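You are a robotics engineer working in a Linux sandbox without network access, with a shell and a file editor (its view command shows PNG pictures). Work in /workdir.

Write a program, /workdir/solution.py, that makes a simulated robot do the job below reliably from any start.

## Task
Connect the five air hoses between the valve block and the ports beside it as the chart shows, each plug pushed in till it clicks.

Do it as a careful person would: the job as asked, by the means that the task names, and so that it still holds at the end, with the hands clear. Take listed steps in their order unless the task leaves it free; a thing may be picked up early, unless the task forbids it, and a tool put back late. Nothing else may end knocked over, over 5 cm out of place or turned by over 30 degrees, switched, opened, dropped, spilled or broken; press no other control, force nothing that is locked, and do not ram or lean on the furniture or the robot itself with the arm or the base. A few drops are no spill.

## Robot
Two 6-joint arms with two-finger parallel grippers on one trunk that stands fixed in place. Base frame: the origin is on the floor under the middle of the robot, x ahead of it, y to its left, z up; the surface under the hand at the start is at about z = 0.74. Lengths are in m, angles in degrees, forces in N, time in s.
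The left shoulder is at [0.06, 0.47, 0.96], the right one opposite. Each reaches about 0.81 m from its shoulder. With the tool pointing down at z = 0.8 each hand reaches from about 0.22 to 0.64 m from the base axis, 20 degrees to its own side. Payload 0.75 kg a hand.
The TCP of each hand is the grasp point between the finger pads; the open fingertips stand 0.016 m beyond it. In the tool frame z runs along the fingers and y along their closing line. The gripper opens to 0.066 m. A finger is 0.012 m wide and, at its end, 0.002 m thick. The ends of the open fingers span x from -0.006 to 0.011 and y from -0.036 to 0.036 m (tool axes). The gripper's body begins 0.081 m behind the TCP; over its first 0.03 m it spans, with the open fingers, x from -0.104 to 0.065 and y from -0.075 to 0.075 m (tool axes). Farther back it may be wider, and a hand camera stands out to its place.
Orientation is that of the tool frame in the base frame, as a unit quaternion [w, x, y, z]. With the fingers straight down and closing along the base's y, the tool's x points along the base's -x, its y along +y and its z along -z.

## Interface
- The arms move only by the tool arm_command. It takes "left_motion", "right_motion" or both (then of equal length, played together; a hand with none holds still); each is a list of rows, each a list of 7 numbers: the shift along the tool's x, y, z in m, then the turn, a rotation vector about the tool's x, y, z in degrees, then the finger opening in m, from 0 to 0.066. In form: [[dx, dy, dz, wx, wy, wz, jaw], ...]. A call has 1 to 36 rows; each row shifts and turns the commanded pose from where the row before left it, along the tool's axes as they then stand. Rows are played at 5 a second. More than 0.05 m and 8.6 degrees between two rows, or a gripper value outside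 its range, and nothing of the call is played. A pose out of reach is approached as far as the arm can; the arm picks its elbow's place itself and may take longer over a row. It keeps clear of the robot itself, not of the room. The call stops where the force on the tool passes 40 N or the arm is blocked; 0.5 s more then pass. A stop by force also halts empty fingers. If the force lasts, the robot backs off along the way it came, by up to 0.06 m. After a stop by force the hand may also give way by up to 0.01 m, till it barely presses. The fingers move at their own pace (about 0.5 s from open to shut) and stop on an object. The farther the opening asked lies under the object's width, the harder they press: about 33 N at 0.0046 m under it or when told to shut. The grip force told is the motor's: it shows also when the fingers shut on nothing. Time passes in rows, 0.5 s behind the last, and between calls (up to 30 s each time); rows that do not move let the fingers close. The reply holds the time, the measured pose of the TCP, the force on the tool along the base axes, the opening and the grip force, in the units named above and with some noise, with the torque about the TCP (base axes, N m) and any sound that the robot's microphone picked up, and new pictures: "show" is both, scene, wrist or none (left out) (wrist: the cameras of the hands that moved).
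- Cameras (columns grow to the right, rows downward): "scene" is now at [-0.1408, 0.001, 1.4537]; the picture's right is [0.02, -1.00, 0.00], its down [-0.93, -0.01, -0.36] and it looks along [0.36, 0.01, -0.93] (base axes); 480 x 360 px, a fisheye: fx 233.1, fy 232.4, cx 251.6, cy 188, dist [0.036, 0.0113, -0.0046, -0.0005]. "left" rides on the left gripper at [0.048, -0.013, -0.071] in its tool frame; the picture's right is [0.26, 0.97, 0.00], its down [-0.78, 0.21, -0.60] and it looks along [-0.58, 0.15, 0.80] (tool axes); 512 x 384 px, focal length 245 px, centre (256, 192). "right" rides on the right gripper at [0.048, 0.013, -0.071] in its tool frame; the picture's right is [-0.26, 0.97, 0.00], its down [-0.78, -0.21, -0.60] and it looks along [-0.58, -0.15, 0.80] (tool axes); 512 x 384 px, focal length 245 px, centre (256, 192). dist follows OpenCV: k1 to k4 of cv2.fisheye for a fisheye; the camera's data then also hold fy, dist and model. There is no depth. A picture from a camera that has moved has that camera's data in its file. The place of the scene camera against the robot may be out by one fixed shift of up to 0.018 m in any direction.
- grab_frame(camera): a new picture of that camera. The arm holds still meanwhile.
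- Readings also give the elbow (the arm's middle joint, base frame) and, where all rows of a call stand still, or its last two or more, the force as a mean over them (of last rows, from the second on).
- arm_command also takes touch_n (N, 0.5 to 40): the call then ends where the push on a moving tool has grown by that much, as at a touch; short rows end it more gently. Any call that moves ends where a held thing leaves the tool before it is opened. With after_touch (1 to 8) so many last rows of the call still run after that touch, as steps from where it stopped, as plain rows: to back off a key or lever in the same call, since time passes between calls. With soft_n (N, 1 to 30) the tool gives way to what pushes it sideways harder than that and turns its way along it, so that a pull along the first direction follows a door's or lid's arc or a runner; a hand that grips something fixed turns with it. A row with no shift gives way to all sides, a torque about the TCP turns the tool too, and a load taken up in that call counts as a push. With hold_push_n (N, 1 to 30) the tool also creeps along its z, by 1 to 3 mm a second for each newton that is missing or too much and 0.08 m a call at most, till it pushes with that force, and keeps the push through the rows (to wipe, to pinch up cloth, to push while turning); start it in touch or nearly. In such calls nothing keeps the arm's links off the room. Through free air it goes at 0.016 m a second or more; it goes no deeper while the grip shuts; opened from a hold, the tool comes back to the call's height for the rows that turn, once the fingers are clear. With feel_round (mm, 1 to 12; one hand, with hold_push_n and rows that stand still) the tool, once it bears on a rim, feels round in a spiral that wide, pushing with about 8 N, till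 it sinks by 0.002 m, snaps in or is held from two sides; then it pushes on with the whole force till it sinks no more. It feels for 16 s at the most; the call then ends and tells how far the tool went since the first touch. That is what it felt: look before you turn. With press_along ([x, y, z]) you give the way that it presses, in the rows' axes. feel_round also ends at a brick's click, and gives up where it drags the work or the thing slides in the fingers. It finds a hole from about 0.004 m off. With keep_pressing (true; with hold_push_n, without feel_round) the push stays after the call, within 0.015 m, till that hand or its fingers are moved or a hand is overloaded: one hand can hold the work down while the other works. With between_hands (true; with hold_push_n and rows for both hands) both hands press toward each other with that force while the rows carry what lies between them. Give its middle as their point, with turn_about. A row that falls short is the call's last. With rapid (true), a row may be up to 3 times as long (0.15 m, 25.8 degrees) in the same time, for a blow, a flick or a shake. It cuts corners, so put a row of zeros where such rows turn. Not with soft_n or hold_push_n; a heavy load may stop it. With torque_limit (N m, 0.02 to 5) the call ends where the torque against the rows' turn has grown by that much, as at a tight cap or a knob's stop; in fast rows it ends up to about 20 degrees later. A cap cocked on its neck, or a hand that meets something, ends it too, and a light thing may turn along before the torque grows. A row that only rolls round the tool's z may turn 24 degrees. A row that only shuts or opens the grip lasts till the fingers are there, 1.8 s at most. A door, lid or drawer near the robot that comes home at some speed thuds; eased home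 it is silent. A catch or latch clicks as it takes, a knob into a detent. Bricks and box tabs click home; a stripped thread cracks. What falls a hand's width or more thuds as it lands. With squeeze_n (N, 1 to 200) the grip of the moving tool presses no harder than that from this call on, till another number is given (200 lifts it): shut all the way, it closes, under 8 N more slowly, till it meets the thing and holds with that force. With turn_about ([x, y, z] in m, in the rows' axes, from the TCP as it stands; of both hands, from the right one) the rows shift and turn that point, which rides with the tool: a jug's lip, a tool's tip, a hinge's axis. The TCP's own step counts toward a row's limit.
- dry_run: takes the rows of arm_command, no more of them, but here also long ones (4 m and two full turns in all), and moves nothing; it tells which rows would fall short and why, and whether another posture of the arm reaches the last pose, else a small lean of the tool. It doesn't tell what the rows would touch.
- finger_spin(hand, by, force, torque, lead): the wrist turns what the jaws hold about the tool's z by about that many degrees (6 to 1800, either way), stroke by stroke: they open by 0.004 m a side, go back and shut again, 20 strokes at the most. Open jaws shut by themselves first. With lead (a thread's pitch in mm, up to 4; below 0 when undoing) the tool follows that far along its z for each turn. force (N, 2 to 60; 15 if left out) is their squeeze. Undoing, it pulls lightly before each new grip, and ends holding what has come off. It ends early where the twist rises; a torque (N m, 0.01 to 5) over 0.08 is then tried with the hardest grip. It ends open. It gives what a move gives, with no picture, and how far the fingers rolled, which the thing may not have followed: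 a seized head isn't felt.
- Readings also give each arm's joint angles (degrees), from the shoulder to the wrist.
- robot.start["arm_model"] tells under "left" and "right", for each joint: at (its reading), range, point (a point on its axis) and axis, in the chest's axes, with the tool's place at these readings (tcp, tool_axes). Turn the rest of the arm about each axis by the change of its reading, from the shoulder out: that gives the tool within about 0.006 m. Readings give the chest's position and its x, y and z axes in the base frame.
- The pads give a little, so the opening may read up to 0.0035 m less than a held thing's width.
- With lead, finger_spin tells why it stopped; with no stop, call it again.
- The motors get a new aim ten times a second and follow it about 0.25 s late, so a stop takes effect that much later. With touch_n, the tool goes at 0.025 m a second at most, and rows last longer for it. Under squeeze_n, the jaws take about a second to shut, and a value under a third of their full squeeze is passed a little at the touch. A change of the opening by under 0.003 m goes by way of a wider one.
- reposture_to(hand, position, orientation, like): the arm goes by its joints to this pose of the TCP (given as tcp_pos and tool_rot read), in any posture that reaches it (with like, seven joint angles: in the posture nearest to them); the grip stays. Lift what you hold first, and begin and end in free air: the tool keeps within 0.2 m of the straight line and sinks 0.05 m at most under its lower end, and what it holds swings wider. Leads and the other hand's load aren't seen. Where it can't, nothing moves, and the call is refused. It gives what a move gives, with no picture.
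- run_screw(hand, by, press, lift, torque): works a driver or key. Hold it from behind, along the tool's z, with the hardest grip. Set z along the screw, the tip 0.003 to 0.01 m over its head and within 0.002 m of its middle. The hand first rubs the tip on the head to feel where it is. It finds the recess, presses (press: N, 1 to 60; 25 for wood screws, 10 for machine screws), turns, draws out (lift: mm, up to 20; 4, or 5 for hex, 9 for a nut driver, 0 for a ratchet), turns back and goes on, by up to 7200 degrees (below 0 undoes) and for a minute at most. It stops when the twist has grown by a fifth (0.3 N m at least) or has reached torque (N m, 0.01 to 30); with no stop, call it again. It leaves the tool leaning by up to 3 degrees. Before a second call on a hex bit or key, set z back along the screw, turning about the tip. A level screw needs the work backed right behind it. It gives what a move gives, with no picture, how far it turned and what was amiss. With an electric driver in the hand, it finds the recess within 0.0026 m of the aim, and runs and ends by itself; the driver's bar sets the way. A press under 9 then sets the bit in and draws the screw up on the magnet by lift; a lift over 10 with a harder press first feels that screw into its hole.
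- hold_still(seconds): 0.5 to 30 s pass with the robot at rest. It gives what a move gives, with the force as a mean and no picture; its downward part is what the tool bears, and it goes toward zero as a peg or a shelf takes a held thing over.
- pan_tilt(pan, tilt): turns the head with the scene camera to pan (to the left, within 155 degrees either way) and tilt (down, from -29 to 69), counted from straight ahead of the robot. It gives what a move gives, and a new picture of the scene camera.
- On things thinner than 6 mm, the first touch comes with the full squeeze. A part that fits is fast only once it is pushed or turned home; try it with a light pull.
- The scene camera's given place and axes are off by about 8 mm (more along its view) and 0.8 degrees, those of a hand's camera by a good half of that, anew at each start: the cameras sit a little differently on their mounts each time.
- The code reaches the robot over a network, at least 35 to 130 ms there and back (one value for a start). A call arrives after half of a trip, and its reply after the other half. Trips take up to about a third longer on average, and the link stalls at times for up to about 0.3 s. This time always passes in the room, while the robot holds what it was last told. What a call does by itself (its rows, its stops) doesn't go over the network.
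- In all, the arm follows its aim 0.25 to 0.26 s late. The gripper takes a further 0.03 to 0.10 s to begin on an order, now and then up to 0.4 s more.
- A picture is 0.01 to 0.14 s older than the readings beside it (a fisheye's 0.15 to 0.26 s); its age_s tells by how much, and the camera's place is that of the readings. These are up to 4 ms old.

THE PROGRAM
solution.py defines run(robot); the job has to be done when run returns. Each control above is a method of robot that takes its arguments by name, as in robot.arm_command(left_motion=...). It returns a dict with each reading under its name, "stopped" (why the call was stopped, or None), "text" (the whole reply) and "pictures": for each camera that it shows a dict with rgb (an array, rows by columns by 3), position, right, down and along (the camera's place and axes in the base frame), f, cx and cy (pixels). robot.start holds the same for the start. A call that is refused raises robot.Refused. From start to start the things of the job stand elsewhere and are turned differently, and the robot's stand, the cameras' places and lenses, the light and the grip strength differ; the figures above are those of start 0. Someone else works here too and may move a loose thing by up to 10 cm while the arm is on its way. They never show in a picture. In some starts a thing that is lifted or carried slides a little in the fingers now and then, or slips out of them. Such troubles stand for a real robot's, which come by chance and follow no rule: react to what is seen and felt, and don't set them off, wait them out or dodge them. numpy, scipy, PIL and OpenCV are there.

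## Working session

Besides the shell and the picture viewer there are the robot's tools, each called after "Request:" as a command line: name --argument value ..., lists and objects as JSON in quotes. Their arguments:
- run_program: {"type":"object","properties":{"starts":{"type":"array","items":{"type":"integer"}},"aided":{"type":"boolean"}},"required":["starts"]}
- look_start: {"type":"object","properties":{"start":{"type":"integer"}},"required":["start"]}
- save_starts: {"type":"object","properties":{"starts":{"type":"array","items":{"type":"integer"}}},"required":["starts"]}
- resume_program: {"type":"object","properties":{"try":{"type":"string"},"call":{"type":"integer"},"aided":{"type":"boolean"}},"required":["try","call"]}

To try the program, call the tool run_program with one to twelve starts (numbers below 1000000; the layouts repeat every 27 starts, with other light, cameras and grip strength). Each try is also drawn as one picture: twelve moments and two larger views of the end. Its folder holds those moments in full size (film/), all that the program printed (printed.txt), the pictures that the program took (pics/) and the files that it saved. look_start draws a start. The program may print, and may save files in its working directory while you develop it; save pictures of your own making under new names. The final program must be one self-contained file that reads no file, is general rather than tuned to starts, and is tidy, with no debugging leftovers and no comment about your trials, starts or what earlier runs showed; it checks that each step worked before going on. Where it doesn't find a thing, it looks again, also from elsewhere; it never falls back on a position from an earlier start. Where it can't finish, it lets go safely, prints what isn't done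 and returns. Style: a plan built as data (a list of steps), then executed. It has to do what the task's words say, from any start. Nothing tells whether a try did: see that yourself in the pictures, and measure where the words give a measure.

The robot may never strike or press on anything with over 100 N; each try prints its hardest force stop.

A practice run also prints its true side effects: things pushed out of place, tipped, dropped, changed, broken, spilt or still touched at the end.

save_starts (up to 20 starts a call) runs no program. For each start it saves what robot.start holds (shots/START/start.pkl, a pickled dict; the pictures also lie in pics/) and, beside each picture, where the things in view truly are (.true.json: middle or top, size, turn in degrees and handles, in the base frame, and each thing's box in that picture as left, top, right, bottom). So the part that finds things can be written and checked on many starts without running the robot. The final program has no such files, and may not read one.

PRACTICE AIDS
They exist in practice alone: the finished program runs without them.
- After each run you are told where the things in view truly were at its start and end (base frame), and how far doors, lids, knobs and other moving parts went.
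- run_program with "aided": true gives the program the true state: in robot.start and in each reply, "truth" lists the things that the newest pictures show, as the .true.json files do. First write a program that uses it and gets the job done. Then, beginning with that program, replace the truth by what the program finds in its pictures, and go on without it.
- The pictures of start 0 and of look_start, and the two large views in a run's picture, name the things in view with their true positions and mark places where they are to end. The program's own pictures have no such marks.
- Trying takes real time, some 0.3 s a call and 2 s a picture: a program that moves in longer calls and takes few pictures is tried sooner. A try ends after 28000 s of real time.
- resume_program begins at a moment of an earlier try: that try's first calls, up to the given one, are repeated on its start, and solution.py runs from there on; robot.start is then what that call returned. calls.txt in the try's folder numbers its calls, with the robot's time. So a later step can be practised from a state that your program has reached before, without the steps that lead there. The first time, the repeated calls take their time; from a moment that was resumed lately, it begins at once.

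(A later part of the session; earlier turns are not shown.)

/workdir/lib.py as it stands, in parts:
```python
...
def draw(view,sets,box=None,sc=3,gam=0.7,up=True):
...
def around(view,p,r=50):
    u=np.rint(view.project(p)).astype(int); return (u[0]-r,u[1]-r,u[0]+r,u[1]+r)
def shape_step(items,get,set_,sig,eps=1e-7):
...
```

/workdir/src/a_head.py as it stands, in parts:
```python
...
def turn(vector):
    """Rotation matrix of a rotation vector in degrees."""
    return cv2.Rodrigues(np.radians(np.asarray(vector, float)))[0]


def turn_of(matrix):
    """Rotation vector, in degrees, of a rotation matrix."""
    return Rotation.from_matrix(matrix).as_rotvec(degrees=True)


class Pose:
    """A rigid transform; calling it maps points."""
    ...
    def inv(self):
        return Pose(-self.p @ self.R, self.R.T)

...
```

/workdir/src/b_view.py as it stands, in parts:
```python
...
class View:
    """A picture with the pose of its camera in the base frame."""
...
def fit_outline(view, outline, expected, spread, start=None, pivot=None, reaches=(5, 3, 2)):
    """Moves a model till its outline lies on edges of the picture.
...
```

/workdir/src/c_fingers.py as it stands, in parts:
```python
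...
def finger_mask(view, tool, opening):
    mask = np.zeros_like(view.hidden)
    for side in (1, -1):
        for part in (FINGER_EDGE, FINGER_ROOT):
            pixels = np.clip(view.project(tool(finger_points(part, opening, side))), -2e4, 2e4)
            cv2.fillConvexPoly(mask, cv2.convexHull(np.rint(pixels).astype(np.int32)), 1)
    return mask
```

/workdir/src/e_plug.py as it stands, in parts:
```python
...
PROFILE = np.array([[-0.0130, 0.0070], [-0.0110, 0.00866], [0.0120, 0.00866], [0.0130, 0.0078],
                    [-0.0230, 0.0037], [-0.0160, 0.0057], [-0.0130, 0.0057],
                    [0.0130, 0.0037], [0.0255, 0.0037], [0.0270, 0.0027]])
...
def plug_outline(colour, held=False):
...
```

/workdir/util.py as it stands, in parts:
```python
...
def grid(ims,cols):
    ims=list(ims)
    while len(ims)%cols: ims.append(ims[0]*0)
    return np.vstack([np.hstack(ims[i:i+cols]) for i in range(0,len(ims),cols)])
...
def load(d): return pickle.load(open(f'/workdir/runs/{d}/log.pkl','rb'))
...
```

```bash
cd /workdir && cat dbg.py exp1.py lib.py util.py
```

```text
# ======== development harness
import pickle, contextlib, time, traceback
np.set_printoptions(precision=4, suppress=True, linewidth=170)
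class Tap:
    def __init__(s, robot):
        s.r, s.start, s.Refused, s.log = robot, robot.start, robot.Refused, []
    def __getattr__(s, n):
        def f(**k):
            rep = getattr(s.r, n)(**k); s.log.append((n, k, rep))
            if rep.get('truth'): s.truth = rep['truth']
            return rep
        return f
VIEWS = []
def keep(tag, v, **k):
    c = lambda x: ('Pose', x.p, x.R) if isinstance(x, Pose) else x
    VIEWS.append(dict(tag=tag, call=len(TAP.log), data=v.data, pose=c(v.pose), tool=c(v.tool), focal=v.focal, opening=v.opening, q=v.q, **{a: c(b) for a, b in k.items()}))
def true_plugs(truth, colour):
    out = []
    for t in truth:
        if t['name'] == colour + ' hose plug': out.append((np.array(t['centre']), t['yaw'], t.get('tilt')))
    return out
def harness(robot, body):
    global TAP
    TAP = Tap(robot)
    try:
        with open('out.txt', 'w', buffering=1) as f, contextlib.redirect_stdout(f):
            body(TAP)
    finally:
        pickle.dump(VIEWS, open('views.pkl', 'wb'))
        pickle.dump([('start', {}, robot.start)] + TAP.log, open('log.pkl', 'wb'))
def mm(v): return (np.array(v)*1000).round(1)
def body(robot):
    job=Job(robot); t0=time.process_time()
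    job.find_panel(); print('panel',job.panel.p,turn_of(job.panel.R),time.process_time()-t0)
    for h in job.hands:
        job.calibrate(h); print(h.name,'panel',job.panel.p,turn_of(job.panel.R),h.focal,mm(h.mount.p),h.faults,h.lag(),time.process_time()-t0)
    for h,q,t in job.sightings: print(h.name,(h.pose_at(q).gap_to(job.panel*t)*[1000,1000,1000,1,1,1]).round(1))
    pickle.dump([(h.name,q,t.p,t.R) for h,q,t in job.sightings],open('sight.pkl','wb'))
    for colour,hi,port,pitch in (('yellow',0,'BACK',20),('green',1,'EJECT',20)):
        h=job.hands[hi]
        c,yaw,_=max(true_plugs(robot.start['truth'],colour),key=lambda t:t[0][1]*h.side)
        yaw=(yaw+90)%180-90+90*h.side
        plug=Pose(c,turn(Z*yaw))*Pose([-.002,0,0])
        R=attitude(0,pitch); G=Pose(-R@[.003,0,.009],R)
        for back in (0.05,0.02):
            v=h.go((plug*G).shifted(Z*back),jaw=0.03,look=True)
            S=lattice((.012,.001),(.012,.001),(0,1)); sc=shift_scores(v,plug_outline(colour),plug,S)
            seen,met=fit_outline(v,plug_outline(colour),plug,[.01,.01,.003,3,2,5],plug.shifted(S[sc.argmax()]))
            keep('table',v,plug=seen,colour=colour); print('plug',mm(seen.p-plug.p),turn_of(plug.R.T@seen.R),met)
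        plug=Pose(seen.p,turn(Z*np.degrees(np.arctan2(seen.R[1,0],seen.R[0,0]))))
        h.go((plug*G).shifted(Z*.012)); print('go',mm(h.pose.p-(plug*G).p))
        for k in range(4): h.nudge((plug*G).shifted(Z*.012)); print('nudge',mm(h.pose.p-(plug*G).p),h.force)
        for z in (.008,.004,.002,0,-.002):
            h.nudge((plug*G).shifted(Z*z)); print('down',z,mm(h.pose.p-(plug*G).p),h.force)
            if h.force[2]>6: break
        h.grip(0); print('grip',h.opening,h.force)
        v=h.go(h.pose.shifted(Z*.04),look=True)
        ex=v.tool*G.inv(); S=lattice((.008,.0007),(0,1),(.006,.0007))@ex.R.T; sc=shift_scores(v,plug_outline(colour,True),ex,S)
        sp=[.004,.0004,.003,3,8,1]
        seen,met=fit_outline(v,plug_outline(colour,True),ex,sp,ex.shifted(S[sc.argmax()])); keep('held',v,plug=seen,colour=colour,ex=ex)
        held=v.tool.inv()*seen; print('held',mm((ex.inv()*seen).p),turn_of(ex.R.T@seen.R),met)
        panel=job.panel
        def at(gap,up=0): return panel*Pose(port_place(port)+[-.027-gap,0,up])*held.inv()
        def report():
            c,yaw,tilt=min(true_plugs(robot.truth,colour),key=lambda t:np.linalg.norm(t[0]-h.pose.p))
            e=panel.inv()*h.pose*held
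            print('   true',c,yaw,tilt,'est tip',mm(e([.027,0,0])-port_place(port)),turn_of(e.R).round(1),'port from truth',(c-e([.002,0,0])).round(4))
        for gap,up in ((.06,.04),(.025,0),(.008,0)):
            h.go(at(gap,up)); 
            if not up: h.settle(at(gap,up))
            v=h.view(True)
            seen,met=fit_outline(v,plug_outline(colour,True),v.tool*G.inv(),sp,v.tool*held); keep('held',v,plug=seen,colour=colour,ex=v.tool*G.inv())
            held=v.tool.inv()*seen; print('held',mm((G*held).p),turn_of((G*held).R),met)
            hide(v,seen,lathe(PROFILE,8))
            S=lattice((0,1),(.006,.0005),(.006,.0005)); sc=shift_scores(v,panel_outline(),panel,S)
            p2,met=fit_outline(v,panel_outline(),panel,[.002]*3+[.5]*3,panel.shifted(S[sc.argmax()]),Pose(v.tool.p)); keep('port',v,panel=p2,plug=seen)
            print('port',mm(p2(port_place(port))-panel(port_place(port))),turn_of(p2.R),met); panel=p2; report()
        tip=held([.027,0,0])
        h.settle(at(.003),.0005,point=tip,counts=(.3,1,1))
        for k in range(18):
            e=panel.inv()*h.pose*held; x=e([.027,0,0])[0]
            h.nudge(at(-x-.002)); e=panel.inv()*h.pose*held
            print('push',mm(e([.027,0,0])-port_place(port)),turn_of(e.R).round(1),h.force,h.opening,[l for l in h.reply['text'].split('\n') if 'sound' in l or 'click' in l])
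            if 'click' in h.reply['text'] or np.linalg.norm(h.force)>28: break
        print(h.reply['text'][-200:],h.reply.keys())
        v=h.view(True); keep('in',v,panel=panel,plug=v.tool*held); report()
        h.grip(.026); h.go(h.pose.shifted([-.01,0,.04])); v=h.view(True); keep('out',v,panel=panel); report()
        h.go(h.pose.shifted([-.05,0,.05])); job.park(h)
def run(robot): harness(robot,body)
import glob,sys
for _f in sorted(glob.glob('/workdir/src/*.py')): exec(compile(open(_f).read(),_f,'exec'))
from util import grid,wr,load,txt,pickle
from base import q2m
def draw(view,sets,box=None,sc=3,gam=0.7,up=True):
    "sets: list of (points3d, colour)"
    im=(255*(np.asarray(view.data['rgb'])/255.)**gam).astype(np.uint8)
    x0,y0,x1,y1=box or (0,0,im.shape[1],im.shape[0])
    im=cv2.warpAffine(im,np.array([[sc,0,(0.5-x0)*sc-0.5],[0,sc,(0.5-y0)*sc-0.5]],float),(int((x1-x0)*sc),int((y1-y0)*sc)),flags=cv2.INTER_CUBIC)
    for P,c in sets:
        if len(P)==0: continue
        for u in (view.project(P)-[x0,y0]+0.5)*sc-0.5:
            if np.abs(u).max()<1e4: cv2.circle(im,(int(round(u[0])),int(round(u[1]))),1 if sc>1.6 else 0,c,-1)
    return np.ascontiguousarray(im[::-1,::-1]) if up else im
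def around(view,p,r=50):
    u=np.rint(view.project(p)).astype(int); return (u[0]-r,u[1]-r,u[0]+r,u[1]+r)
def shape_step(items,get,set_,sig,eps=1e-7):
    "items: (view,outline,pose,expected,spread,pivot). One Gauss-Newton step on shared shape parameters."
    x=np.array(get(),float); n=len(x); H=np.diag(1/np.array(sig)**2.); g=np.zeros(n); rs=[]
    for view,outline,pose,expected,spread,pivot in items:
        pivot=pivot or expected; spread=np.array(spread,float)
        set_(x); P,N,T=outline(view,pose)
        if len(P)<10: continue
        u=view.project(pose(P)); off,st=edge_peaks(view,u,N,T,3)
        w=st*np.exp(-0.5*(off/1.2)**2); miss=(w*off).sum(1)/(w.sum(1)+1e-9); w=w.max(1)
        J=[]
        try:
            for k in range(n):
                set_(x+np.eye(n)[k]*eps); J.append(((view.project(pose(outline(view,pose)[0]))-u)*N).sum(1)/eps)
        except ValueError: continue
        finally: set_(x)
        if np.abs(J).max()>1e5: continue
        loc=pivot.inv()*pose*expected.inv()*pivot; s=np.r_[loc.p,turn_of(loc.R)]
        for d in np.diag(spread):
            t=s+d*0.01; J.append(((view.project((pivot*Pose(t[:3],turn(t[3:]))*pivot.inv()*expected)(P))-u)*N).sum(1)*100)
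        J=np.array(J); A=(J*w)@J.T; b=(J*w)@miss; A[n:,n:]+=np.eye(6); b[n:]-=s/spread
        S=A[:n,n:]@np.linalg.inv(A[n:,n:]); H+=A[:n,:n]-S@A[n:,:n]; g+=b[:n]-S@b[n:]; rs.append((np.sqrt((w*miss**2).sum()/w.sum()),w.mean()))
    x=x+np.linalg.solve(H,g); set_(x); print('n',len(rs),'rms,met',np.mean(rs,0),'x',(x*1000).round(2)); return x
import numpy as np, cv2, pickle, glob
from scipy.spatial.transform import Rotation as Rot
np.set_printoptions(precision=4, suppress=True, linewidth=160)
def axes(p): return np.array([p['right'],p['down'],p['along']])
def proj(p,X):
    c=(np.asarray(X)-p['position'])@axes(p).T
    if 'dist' in p:
        r=np.hypot(c[...,0],c[...,1])+1e-12; th=np.arctan2(r,c[...,2]); k=p['dist']
        td=th*(1+k[0]*th**2+k[1]*th**4+k[2]*th**6+k[3]*th**8)
        return np.stack([p['cx']+p['f']*td*c[...,0]/r,p['cy']+p['fy']*td*c[...,1]/r],-1)
    z=np.maximum(c[...,2],1e-4)
    return np.stack([p['cx']+p['f']*c[...,0]/z,p['cy']+p['f']*c[...,1]/z],-1)
def ray(p,u):
    d=np.array([(u[0]-p['cx'])/p['f'],(u[1]-p['cy'])/p['f'],1])@axes(p); return d/np.linalg.norm(d)
def ortho(p,x0,x1,y0,y1,z,res):
    xs=np.arange(x1,x0,-res); ys=np.arange(y1,y0,-res)
    X=np.stack([*np.meshgrid(xs,ys,indexing='ij'),np.full((len(xs),len(ys)),z)],-1)
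    u=proj(p,X).astype(np.float32)
    return cv2.remap(p['rgb'],u[...,0],u[...,1],cv2.INTER_CUBIC)
def grid(ims,cols):
    ims=list(ims)
    while len(ims)%cols: ims.append(ims[0]*0)
    return np.vstack([np.hstack(ims[i:i+cols]) for i in range(0,len(ims),cols)])
def wr(n,im): cv2.imwrite(f'/workdir/v/{n}.png',np.ascontiguousarray(im[...,::-1]) if im.ndim==3 else im)
def load(d): return pickle.load(open(f'/workdir/runs/{d}/log.pkl','rb'))
def txt(im,t,p=(4,14),c=(255,255,0),s=0.5):
    im=np.ascontiguousarray(im); cv2.putText(im,str(t),p,0,s,c,1,cv2.LINE_AA); return im
```

```bash
cd /workdir && cat runs/009_start4/out.txt | tail -n +18; cat runs/009_start4/printed.txt | tail -5; ls runs/009_start4; cat > t_v.py <<'E'
from lib import *
def views(d):
    out=[]
    for r in pickle.load(open(f'/workdir/runs/{d}/views.pkl','rb')):
        v=View(r['data'])
        for k,x in r.items():
            if k=='data': continue
            setattr(v,k,Pose(x[1],x[2]) if isinstance(x,tuple) and len(x)==3 and isinstance(x[0],str) and x[0]=='Pose' else x)
        v.hidden=cv2.dilate(finger_mask(v,v.tool,v.opening),np.ones((5,5),np.uint8))
        out.append(v)
    return out
E
python -c "
from t_v import *
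V=views('009_start4')
print([(v.tag,v.call) for v in V])
"
```

```text
nudge [-0.6  0.6 11. ] [ 1.9 -2.1 -1.3]
nudge [-1.4  1.7 11.4] [-1.1  0.4 -2. ]
nudge [ 0.3  0.7 11.7] [-1.5  1.4 -2.6]
down 0.008 [ 1.3 -0.9  9.1] [-0.3  1.   0.4]
down 0.004 [ 0.5 -1.5  6.2] [-0.1  0.1  2.2]
down 0.002 [-0.7 -0.7  3.3] [-2.1  0.4  1.7]
down 0 [-0.7  0.  -0.4] [-1.9  0.5  1.7]
down -0.002 [ 1.6  0.6 -0.8] [0.1 1.  1.6]
grip 0.0152 [-0.6  1.1  1.8]
held [ 0.3 -0.2  0.7] [ 0.6144 -1.8687 -0.616 ] 0.569126652834027
held [ 0.7 -0.1  0.3] [ 0.395  -1.9753 -0.1445] 0.5431797661148959
port [ 0.9 -1.2  1.2] [ 0.0702 -0.0436 -0.6649] 0.8858231668226543
   true [0.428 0.157 0.82 ] 90.0 88 est tip [-60.6   1.3  38.8] [-0.3  0.4  0.6] port from truth [ 0.5136 -0.0231  0.781 ]
held [ 0.  -0.2  0.9] [ 0.473  -1.6072 -0.526 ] 0.5856308421756431
port [-0.5 -0.4  1. ] [-0.0573 -0.1699 -0.6852] 0.8331475045933064
   true [0.464 0.155 0.781] 90.0 89 est tip [-25.4  -1.3  -1.2] [-0.1  0.2 -0.4] port from truth [ 0.5144 -0.0229  0.7821]
held [ 0.3 -0.1  0.7] [ 0.4604 -1.8983 -0.312 ] 0.5552210071514198
port [-0.3 -0.1 -0.1] [-0.0486 -0.0239 -0.681 ] 0.7812904168864673
   true [0.482 0.155 0.782] 90.0 89 est tip [-7.4 -0.4 -0.6] [ 0.  -0.6  0.4] port from truth [ 0.5144 -0.0235  0.7828]
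push [-3.7 -0.2 -0.7] [0.2 0.2 0.1] [-7.3  2.9  1.4] 0.0152 []
push [-3.5 -0.8 -0.4] [0.1 0.2 0. ] [-6.3  3.   3.2] 0.0152 []
push [-3.5 -1.  -0.6] [ 0.   0.3 -0. ] [-8.3  4.7  0.9] 0.0152 []
push [-3.7 -1.5 -0.9] [-0.   0.3  0.2] [-9.1  2.   1.9] 0.0152 []
push [-3.7 -1.8 -1. ] [ 0.2  0.3 -0.3] [-9.4  3.3  2.4] 0.0152 []
push [-3.6 -2.  -1.1] [-0.   0.2 -0. ] [-7.7  1.5  0.8] 0.0152 []
push [-3.7 -2.3 -1.3] [-0.1  0.1 -0.2] [-7.6 -1.   1.2] 0.0152 []
push [-3.7 -2.4 -1.3] [ 0.1  0.1 -0.7] [-7.1 -0.3  0.6] 0.0152 []
push [-3.7 -2.5 -1.3] [ 0.1  0.1 -0.8] [-6.4 -1.4 -3.1] 0.0152 []
push [-3.7 -2.4 -1.4] [-0.2  0.1 -0.4] [-5.  -4.9 -1.1] 0.0152 []
push [-3.7 -2.3 -1.2] [-0.1 -0.  -0.3] [-8.8 -2.2 -3.4] 0.0152 []
push [-3.7 -2.2 -1.1] [ 0.1 -0.  -0.5] [-7.6 -2.4 -3.5] 0.0152 []
push [-3.6 -1.2 -0.6] [ 0.4  0.1 -0.2] [-10.3  -3.   -3. ] 0.0152 []
push [-3.6 -1.2 -0.5] [0.1 0.2 0.1] [-10.8  -1.9  -1.4] 0.0152 []
push [-3.6 -1.3 -0.4] [-0.   0.2 -0. ] [-12.2  -1.   -1.8] 0.0152 []
push [-3.5 -1.3 -0.4] [ 0.1  0.3 -0.2] [-13.3  -1.7  -0.8] 0.0152 []
push [-3.5 -1.4 -0.3] [-0.1  0.3 -0.1] [-15.2  -0.6  -1.9] 0.0152 []
push [-3.2 -1.4 -0.1] [-0.3  0.2  0.4] [-16.4  -2.   -0.2] 0.0152 []
joints allow a turn about the tool's z of: [220.0, -120.0]
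chest position: [-0.0003, 0.0001, 0.9598]
chest axes: [[1.0, 0.0, 0.0005], [0.0, 1.0, 0.0], [-0.0005, 0.0, 1.0]]
head pan, tilt: [20.1, 68.8] dict_keys(['stopped', 'text', 'time', 'left_tcp_pos', 'left_tool_rot', 'left_contact_force', 'left_moment', 'left_opening', 'left_grasp_force', 'left_joint angles', 'left_elbow', 'right_tcp_pos', 'right_tool_rot', 'right_contact_force', 'right_moment', 'right_opening', 'right_grasp_force', 'right_joint angles', 'right_elbow', "left joints allow a turn about the tool's z of", 'chest position', 'chest axes', 'head pan, tilt', 'truth', 'pictures'])
   true [0.485 0.154 0.783] 91.0 88 est tip [-3.2 -1.5 -0.1] [-0.3  0.2  0.4] port from truth [ 0.5132 -0.0233  0.783 ]
   true [0.485 0.158 0.748] 97.0 89 est tip [ 3.9 14.1 39. ] [ 0.  -0.8  1.6] port from truth [ 0.5061 -0.0345  0.7093]
plug [-4.2 -2.3 -1.4] [-1.3263  0.6798 -1.1078] 0.6226215189294543
plug [-4.4 -2.4 -1.1] [-1.7606  0.4738 -1.2678] 0.5609764733541506
go [-0.8  0.4 11.7]
nudge [-2.6 -1.2 11.2] [-3.3 -5.   1.1]
nudge [ 0.3  1.9 12. ] [-3.  -2.9  1.4]
nudge [ 1.1  1.7 12.3] [0.9 0.8 0. ]
nudge [-1.2 -2.8 10.1] [ 3.3  3.1 -0.3]
down 0.008 [ 1.4  0.2 10.6] [-3.6 -3.3  2.6]
down 0.004 [2.2 1.4 5.9] [1.6 0.2 1.6]
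down 0.002 [-0.1 -1.1  0.4] [-0.5 -1.   1.4]
down 0 [-0.1 -1.1  0. ] [-3.6 -5.1  6.1]
grip 0.0153 [-3.2 -2.9  4.6]
held [-1.3  0.   0.6] [-1.2648 -2.2519 -0.1242] 0.5506806312441882
held [-1.1  0.   0.4] [-1.5029 -2.4286 -0.3812] 0.5857547588845379
port [1.5 4.2 1.7] [-0.0686 -0.2722 -0.8888] 0.7375294305524829
   true [ 0.427 -0.327  0.818] -90.0 88 est tip [-62.2  -1.8  36.6] [0.1 0.4 0. ] port from truth [ 0.5142 -0.0129  0.7813]
held [ 0.5 -0.3 -0.5] [-0.7035 -3.7422  0.0443] 0.5456731308862647
port [-0.2  0.4  1.5] [-0.0348 -0.1621 -0.9256] 0.6895170352864594
   true [ 0.463 -0.327  0.781] -90.0 88 est tip [-25.2  -1.4  -2.3] [ 0.5 -1.   0.3] port from truth [ 0.5132 -0.0132  0.7837]
held [ 0.1 -0.3 -0.3] [-0.8343 -3.2981  0.1955] 0.5314181172781426
port [-0.7  0.7 -0.1] [-0.0825 -0.0814 -1.1896] 0.6765849060980437
   true [ 0.482 -0.326  0.785] -91.0 87 est tip [-5.2 -1.5  2.1] [-0.2 -0.1  0.2] port from truth [ 0.5122 -0.0121  0.783 ]
push [-2.9  0.7 -0.2] [ 0.  -0.1  0.2] [-1.8 -1.   2. ] 0.0152 []
push [-2.3 -0.5 -1.7] [-0.2  0.6  0.2] [-4.9 -1.3  1.7] 0.0152 []
push [-2.1 -0.5 -1.7] [-0.1  0.6 -0.3] [-9.4 -2.3 -0.5] 0.0152 []
push [-1.9 -0.2 -1.8] [ 0.   0.4 -0.4] [-7.7 -0.3  2.3] 0.0152 []
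push [-2.1  0.1 -2.2] [-0.3  0.   0. ] [-8.9 -1.7  1.7] 0.0152 []
push [-2.2  0.2 -2.2] [-0.2  0.   0.3] [-8.7 -1.5 -2. ] 0.0152 []
push [-2.2  0.3 -2.1] [-0.2  0.2  0.6] [-7.5 -0.2 -4.4] 0.0152 []
push [-2.2  0.2 -1.7] [0.2 0.6 0.1] [-6.9 -0.8 -5.6] 0.0152 []
push [-2.   0.2 -1.2] [-0.   0.4 -0.1] [-11.   -1.6  -5.5] 0.0152 []
push [-2.1  0.3 -0.9] [-0.   0.4 -0.1] [-13.2  -1.8  -5.4] 0.0152 []
push [-1.9  0.2 -0.6] [-0.2  0.2 -0.3] [-17.5  -2.6  -3.2] 0.0152 []
push [-1.8  0.3 -0.4] [-0.4  0.2 -0.1] [-20.2  -2.6  -1.7] 0.0152 []
push [-1.7  0.6 -0.5] [-0.2  0.2  0.1] [-19.8  -3.    1.1] 0.0152 []
push [-1.3  0.9 -0.6] [-0.1  0.2  0.4] [-23.2  -3.3   2.7] 0.0152 []
push [-1.3  1.2 -0.7] [0.  0.3 0.5] [-26.9  -4.5   2.7] 0.0152 []
push [-0.9  1.3 -0.6] [0.2 0.2 0.2] [-25.8  -2.9   3.6] 0.0152 []
push [-0.8  1.5 -0.6] [-0.   0.3 -0.1] [-28.5  -4.1   1.1] 0.0152 []
joints allow a turn about the tool's z of: [140.0, -210.0]
chest position: [-0.0004, 0.0001, 0.9598]
chest axes: [[1.0, 0.0, 0.0006], [0.0, 1.0, 0.0], [-0.0006, 0.0, 1.0]]
head pan, tilt: [20.1, 68.8] dict_keys(['stopped', 'text', 'time', 'left_tcp_pos', 'left_tool_rot', 'left_contact_force', 'left_moment', 'left_opening', 'left_grasp_force', 'left_joint angles', 'left_elbow', 'right_tcp_pos', 'right_tool_rot', 'right_contact_force', 'right_moment', 'right_opening', 'right_grasp_force', 'right_joint angles', 'right_elbow', "right joints allow a turn about the tool's z of", 'chest position', 'chest axes', 'head pan, tilt', 'truth', 'pictures'])
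   true [ 0.485 -0.323  0.783] -90.0 86 est tip [-0.7  1.5 -0.6] [ 0.   0.3 -0.3] port from truth [ 0.5107 -0.0123  0.7835]
   true [ 0.48  -0.336  0.748] -113.0 88 est tip [-0.1 -0.3 43.2] [ 0.6 -0.7 -0.1] port from truth [ 0.5051 -0.0235  0.7051]
calls.txt
film
film.png
log.pkl
out.txt
pics
printed.txt
sight.pkl
solution.py
views.pkl
[('table', 24), ('table', 25), ('held', 37), ('held', 39), ('port', 39), ('held', 47), ('port', 47), ('held', 55), ('port', 55), ('in', 77), ('out', 80), ('table', 83), ('table', 84), ('held', 95), ('held', 97), ('port', 97), ('held', 105), ('port', 105), ('held', 113), ('port', 113), ('in', 134), ('out', 137)]
```

```bash
cd /workdir && python -c "
from t_v import *
V=views('009_start4')
ims=[]
for i in (1,4,6,8,9,10,12,15,17,19,20,21):
    v=V[i]
    c=v.tool([0,0,.012])
    ims.append(txt(draw(v,[],around(v,c,75),sc=2.4),f'{i} {v.tag}'))
wr('a',grid(ims,4))
"
```

```text
(no output)
```

View /workdir/v/a.png

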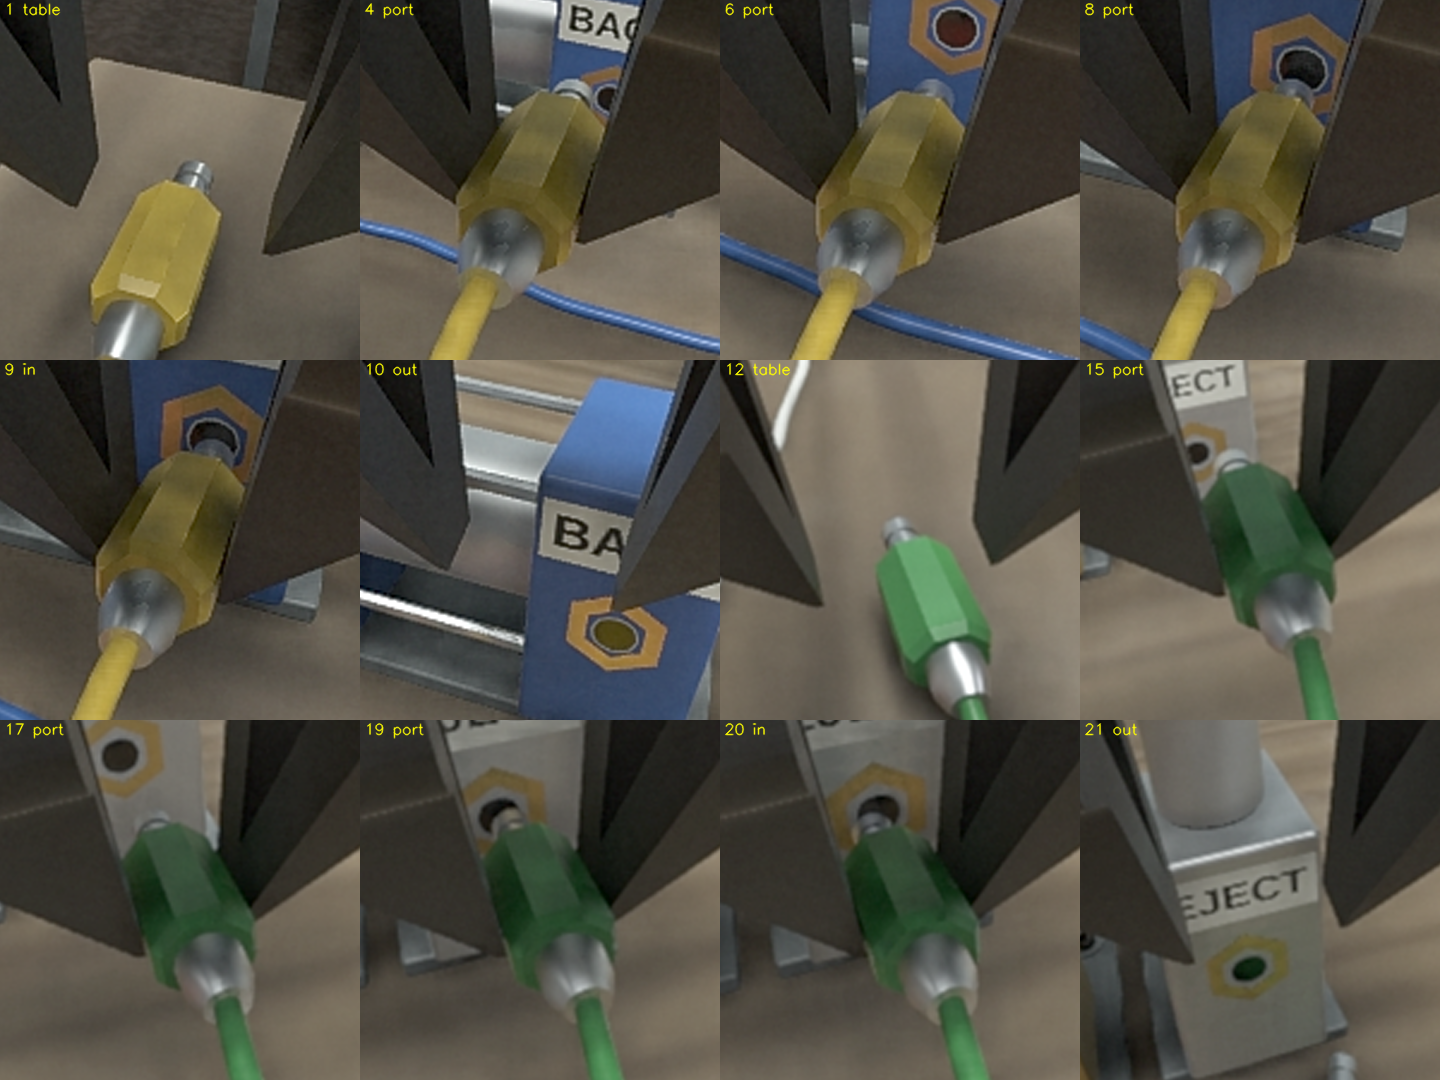

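```bash
cd /workdir && python -c "
from t_v import *
L=load('009_start4')
for t in L[0][2]['truth']:
    if 'plug' not in t['name'] and 'cup' not in t['name']: print({k:v for k,v in t.items() if k!='box' and k!='boxes'})
print([t for t in L[0][2]['truth'] if 'plug' in t['name']][0])
V=views('009_start4')
ims=[]
for i in (0,1,3,7,11,12,14,18):
    v=V[i]
    P=plug_outline(v.colour,v.tag=='held')(v,v.plug)[0]
    ims.append(txt(draw(v,[(P,(255,0,0))],around(v,v.plug.p,55),sc=3.4),f'{i} {v.tag}'))
wr('a',grid(ims,4))
"; head -18 runs/009_start4/out.txt
```

```text
{'name': 'blue air hose', 'centre': [0.469, 0.085, 0.743], 'corners': [[0.473, 0.295, 0.748], [0.465, -0.125, 0.748], [0.465, -0.125, 0.748], [0.473, 0.295, 0.748]], 'top_z': 0.748}
{'name': 'white air hose', 'centre': [0.433, -0.165, 0.743], 'corners': [[0.405, -0.373, 0.748], [0.405, -0.373, 0.748], [0.455, 0.044, 0.748], [0.455, 0.044, 0.748]], 'top_z': 0.748}
{'name': 'red air hose', 'centre': [0.431, 0.0, 0.744], 'corners': [[0.423, 0.21, 0.748], [0.458, -0.206, 0.748], [0.458, -0.206, 0.748], [0.423, 0.21, 0.748]], 'top_z': 0.748}
{'name': 'green air hose', 'centre': [0.354, 0.042, 0.743], 'corners': [[0.329, 0.251, 0.748], [0.38, -0.166, 0.748], [0.38, -0.166, 0.748], [0.329, 0.251, 0.748]], 'top_z': 0.748}
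{'name': 'yellow air hose', 'centre': [0.278, 0.062, 0.743], 'corners': [[0.28, 0.272, 0.748], [0.276, -0.148, 0.748], [0.276, -0.148, 0.748], [0.28, 0.272, 0.748]], 'top_z': 0.748}
{'name': 'blue hose plug', 'centre': [0.473, 0.318, 0.748], 'size': [0.016, 0.016, 0.05], 'yaw': 179.0, 'tilt': 90, 'foot_top_z': [0.74, 0.756]}
panel [ 0.5247 -0.0131  0.7804] [0.     0.     0.4865] 2.001730345
left panel [ 0.5228 -0.0096  0.779 ] [0.     0.     0.9318] [243.0249 243.0249] [ 46.5 -15.5 -66.4] [ 0.2329  0.375   0.3853 -3.7322 -1.9396  3.341  -1.6532  0.001   0.0003 -0.0009 -0.      0.      0.0005] [0.0216 0.4251 0.2035 0.     0.1052 0.0539] 7.681397468
right panel [ 0.509  -0.022   0.7783] [ 0.     0.    -0.605] [243.4069 243.4069] [ 51.6  16.3 -75.3] [-0.6329  0.2827  0.2291  0.9831  1.2958 -0.7147 -5.481   0.0011  0.     -0.0011  0.0006  0.0002  0.0004] [0.0828 0.6924 0.5389 0.     0.588  0.137 ] 15.159192091
left [-0.1 -1.3 -0.3 -0.2  0.  -0. ]
left [-0.5 -0.2  0.6  0.  -0.2  0. ]
left [-0.3  1.7  0.6  0.2  0.2 -0.1]
left [0.2 0.2 0.2 0.1 0.3 0.1]
left [ 0.3 -0.4 -0.9 -0.1  0.1 -0.1]
right [ 0.3  1.5 -0.6  0.1  0.   0.2]
right [ 0.1  0.8  0.5 -0.   0.1 -0. ]
right [ 0.4 -1.5 -0.4 -0.   0.2  0.2]
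right [-0.5 -0.5  0.3 -0.2 -0.  -0.3]
right [ 0.2 -0.2  0.5  0.1  0.3 -0. ]
plug [-0.8  1.2 -0.1] [ 0.0981  0.3143 -0.1803] 0.6931649824471507
plug [-0.4 -0.3  0.8] [ 2.7957 -1.6351  0.411 ] 0.6011595806141085
go [ 1.6 -3.  13.3]
nudge [ 0.4 -1.2 11.7] [0.4 1.3 1.3]
nudge [-0.6  0.6 11. ] [ 1.9 -2.1 -1.3]
```

View /workdir/v/a.png

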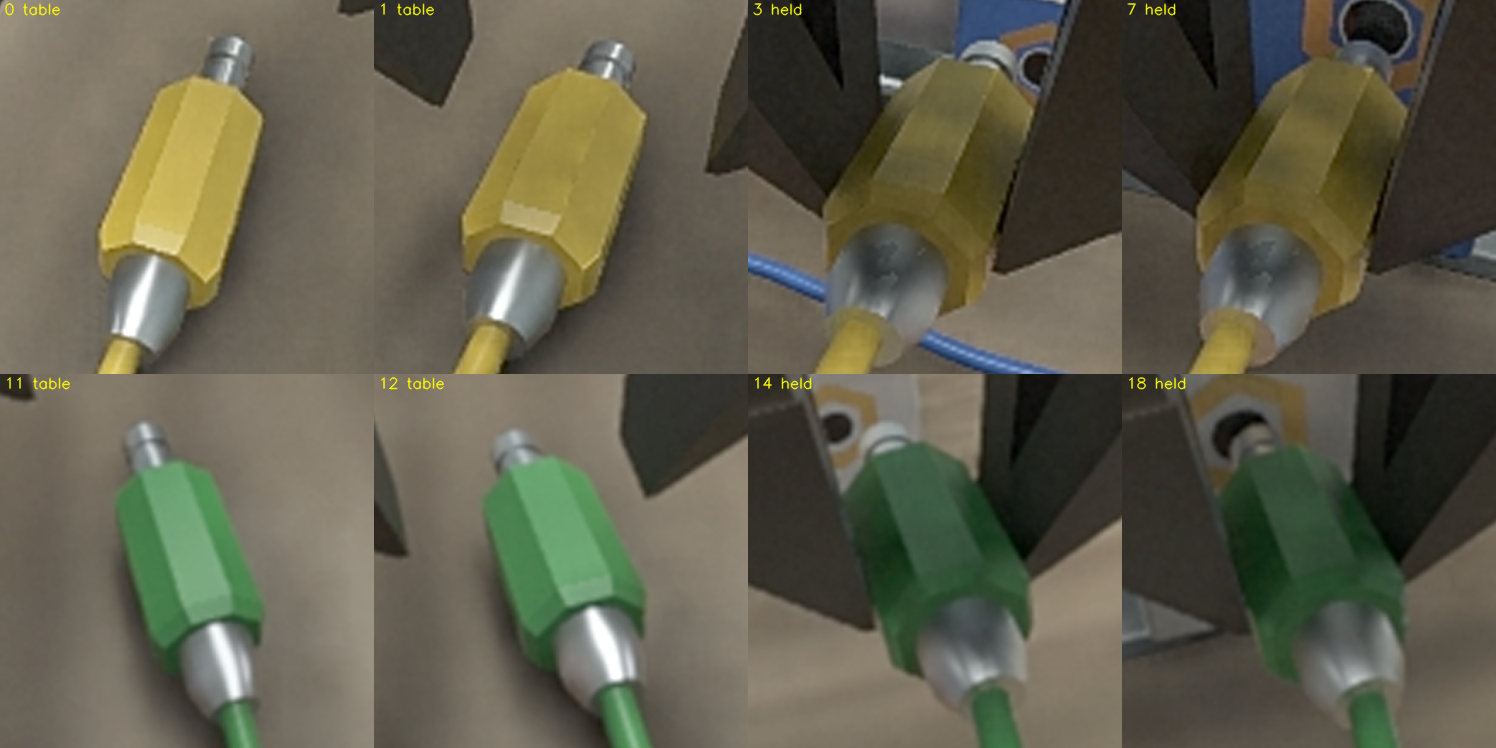

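```bash
cd /workdir && cat > t_plug.py <<'E'
from t_v import *
V=[v for v in views('009_start4') if v.tag in('table','held')]
def get(): return np.array([PROFILE[0,0],PROFILE[0,1],PROFILE[1,0],PROFILE[2,0],PROFILE[4,0],PROFILE[4,1],PROFILE[5,0],PROFILE[5,1],PROFILE[7,1],PROFILE[8,0]])
def set_(x):
    PROFILE[:]=[[x[0],x[1]],[x[2],.00866],[x[3],.00866],[x[3]+.002,.0068],[x[4],x[5]],[x[6],x[7]],[x[0],x[7]],[x[3]+.002,x[8]],[x[9],x[8]],[x[9]+.001,x[8]-.001]]
x=get(); x[2]=-.012;x[0]=-.014;set_(x)
for it in range(14):
    items=[]
    for v in V:
        o=plug_outline(v.colour,v.tag=='held')
        if not hasattr(v,'ex'): v.ex=Pose(v.plug.p,turn(Z*np.degrees(np.arctan2(v.plug.R[1,0],v.plug.R[0,0]))))
        sp=[.01,.01,.004,2,1,5] if v.tag=='table' else [.004,.0005,.003,3,2,1]
        v.plug,m=fit_outline(v,o,v.ex,sp,v.plug,reaches=(5,3,2)); v.met=m
        items.append((v,o,v.plug,v.ex,sp,None))
    shape_step(items,get,set_,[.002]*10)
ims=[]
for v in V: print(v.tag,((v.ex.inv()*v.plug).p*1000).round(1),turn_of(v.ex.R.T@v.plug.R).round(1),round(v.met,2))
for i in (0,1,3,5,6,7,9,11):
    v=V[i]
    P=plug_outline(v.colour,v.tag=='held')(v,v.plug)[0]
    ims.append(txt(draw(v,[(v.plug(P),(255,0,0))],around(v,v.plug.p,55),sc=3.4),f'{i} {v.tag}'))
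wr('a',grid(ims,4))
E
python t_plug.py
```

```text
n 12 rms,met [0.5137 0.7313] x [-13.67   7.69 -11.66  12.23 -22.9    3.45 -17.67   5.2    3.65  25.94]
n 12 rms,met [0.3803 0.776 ] x [-13.66   7.59 -11.41  12.21 -22.8    3.36 -18.16   5.11   3.62  25.93]
n 12 rms,met [0.3628 0.7824] x [-13.69   7.57 -11.4   12.16 -22.78   3.34 -18.32   5.1    3.61  25.88]
n 12 rms,met [0.3547 0.7828] x [-13.74   7.57 -11.43  12.12 -22.77   3.36 -18.4    5.1    3.61  25.85]
n 12 rms,met [0.3563 0.7829] x [-13.76   7.58 -11.45  12.09 -22.77   3.37 -18.45   5.1    3.61  25.81]
n 12 rms,met [0.3544 0.7832] x [-13.78   7.57 -11.47  12.07 -22.77   3.37 -18.48   5.1    3.61  25.79]
n 11 rms,met [0.3554 0.7793] x [-13.81   7.56 -11.48  11.99 -22.77   3.39 -18.5    5.1    3.6   25.74]
n 12 rms,met [0.3545 0.7836] x [-13.82   7.57 -11.51  12.02 -22.78   3.39 -18.52   5.1    3.6   25.77]
n 12 rms,met [0.3555 0.7836] x [-13.82   7.57 -11.51  12.02 -22.78   3.4  -18.52   5.1    3.6   25.75]
n 12 rms,met [0.354  0.7837] x [-13.82   7.57 -11.51  12.03 -22.8    3.39 -18.52   5.1    3.6   25.76]
n 12 rms,met [0.3531 0.7844] x [-13.83   7.57 -11.52  12.02 -22.8    3.39 -18.52   5.1    3.6   25.76]
n 12 rms,met [0.3551 0.7839] x [-13.83   7.57 -11.52  12.02 -22.81   3.38 -18.52   5.1    3.6   25.76]
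n 12 rms,met [0.3567 0.7834] x [-13.83   7.57 -11.52  12.02 -22.82   3.38 -18.52   5.1    3.6   25.76]
n 12 rms,met [0.3556 0.7844] x [-13.84   7.57 -11.52  12.02 -22.82   3.38 -18.54   5.1    3.6   25.76]
table [-0.1 -0.1  0.1] [0.2 0.2 0.5] 0.77
table [ 1.3  0.2 -0.6] [1.3 0.1 0.1] 0.79
held [ 1.  -0.2  0.8] [-0.3  0.2 -0.6] 0.76
held [ 1.1 -0.1  0.7] [-0.7  0.  -0.1] 0.7
held [ 0.6 -0.3  1. ] [-0.4  0.4 -0.1] 0.79
held [ 0.8 -0.2  0.9] [-0.1  0.3  0.1] 0.77
table [ 0.2 -0.1 -0.4] [-0.4 -0.2 -0.1] 0.69
table [-0.2  0.   0. ] [-0.8 -0.1  0.2] 0.65
held [-1.1  0.1  1. ] [-1.  -0.1 -0.5] 0.74
held [-0.8  0.1  0.9] [-1.9 -0.1 -0.8] 0.68
held [-1.1  0.2  1.2] [-1.7  0.2 -0.4] 0.65
held [-0.7  0.1  0.9] [-0.7 -0.2 -0.2] 0.64
```

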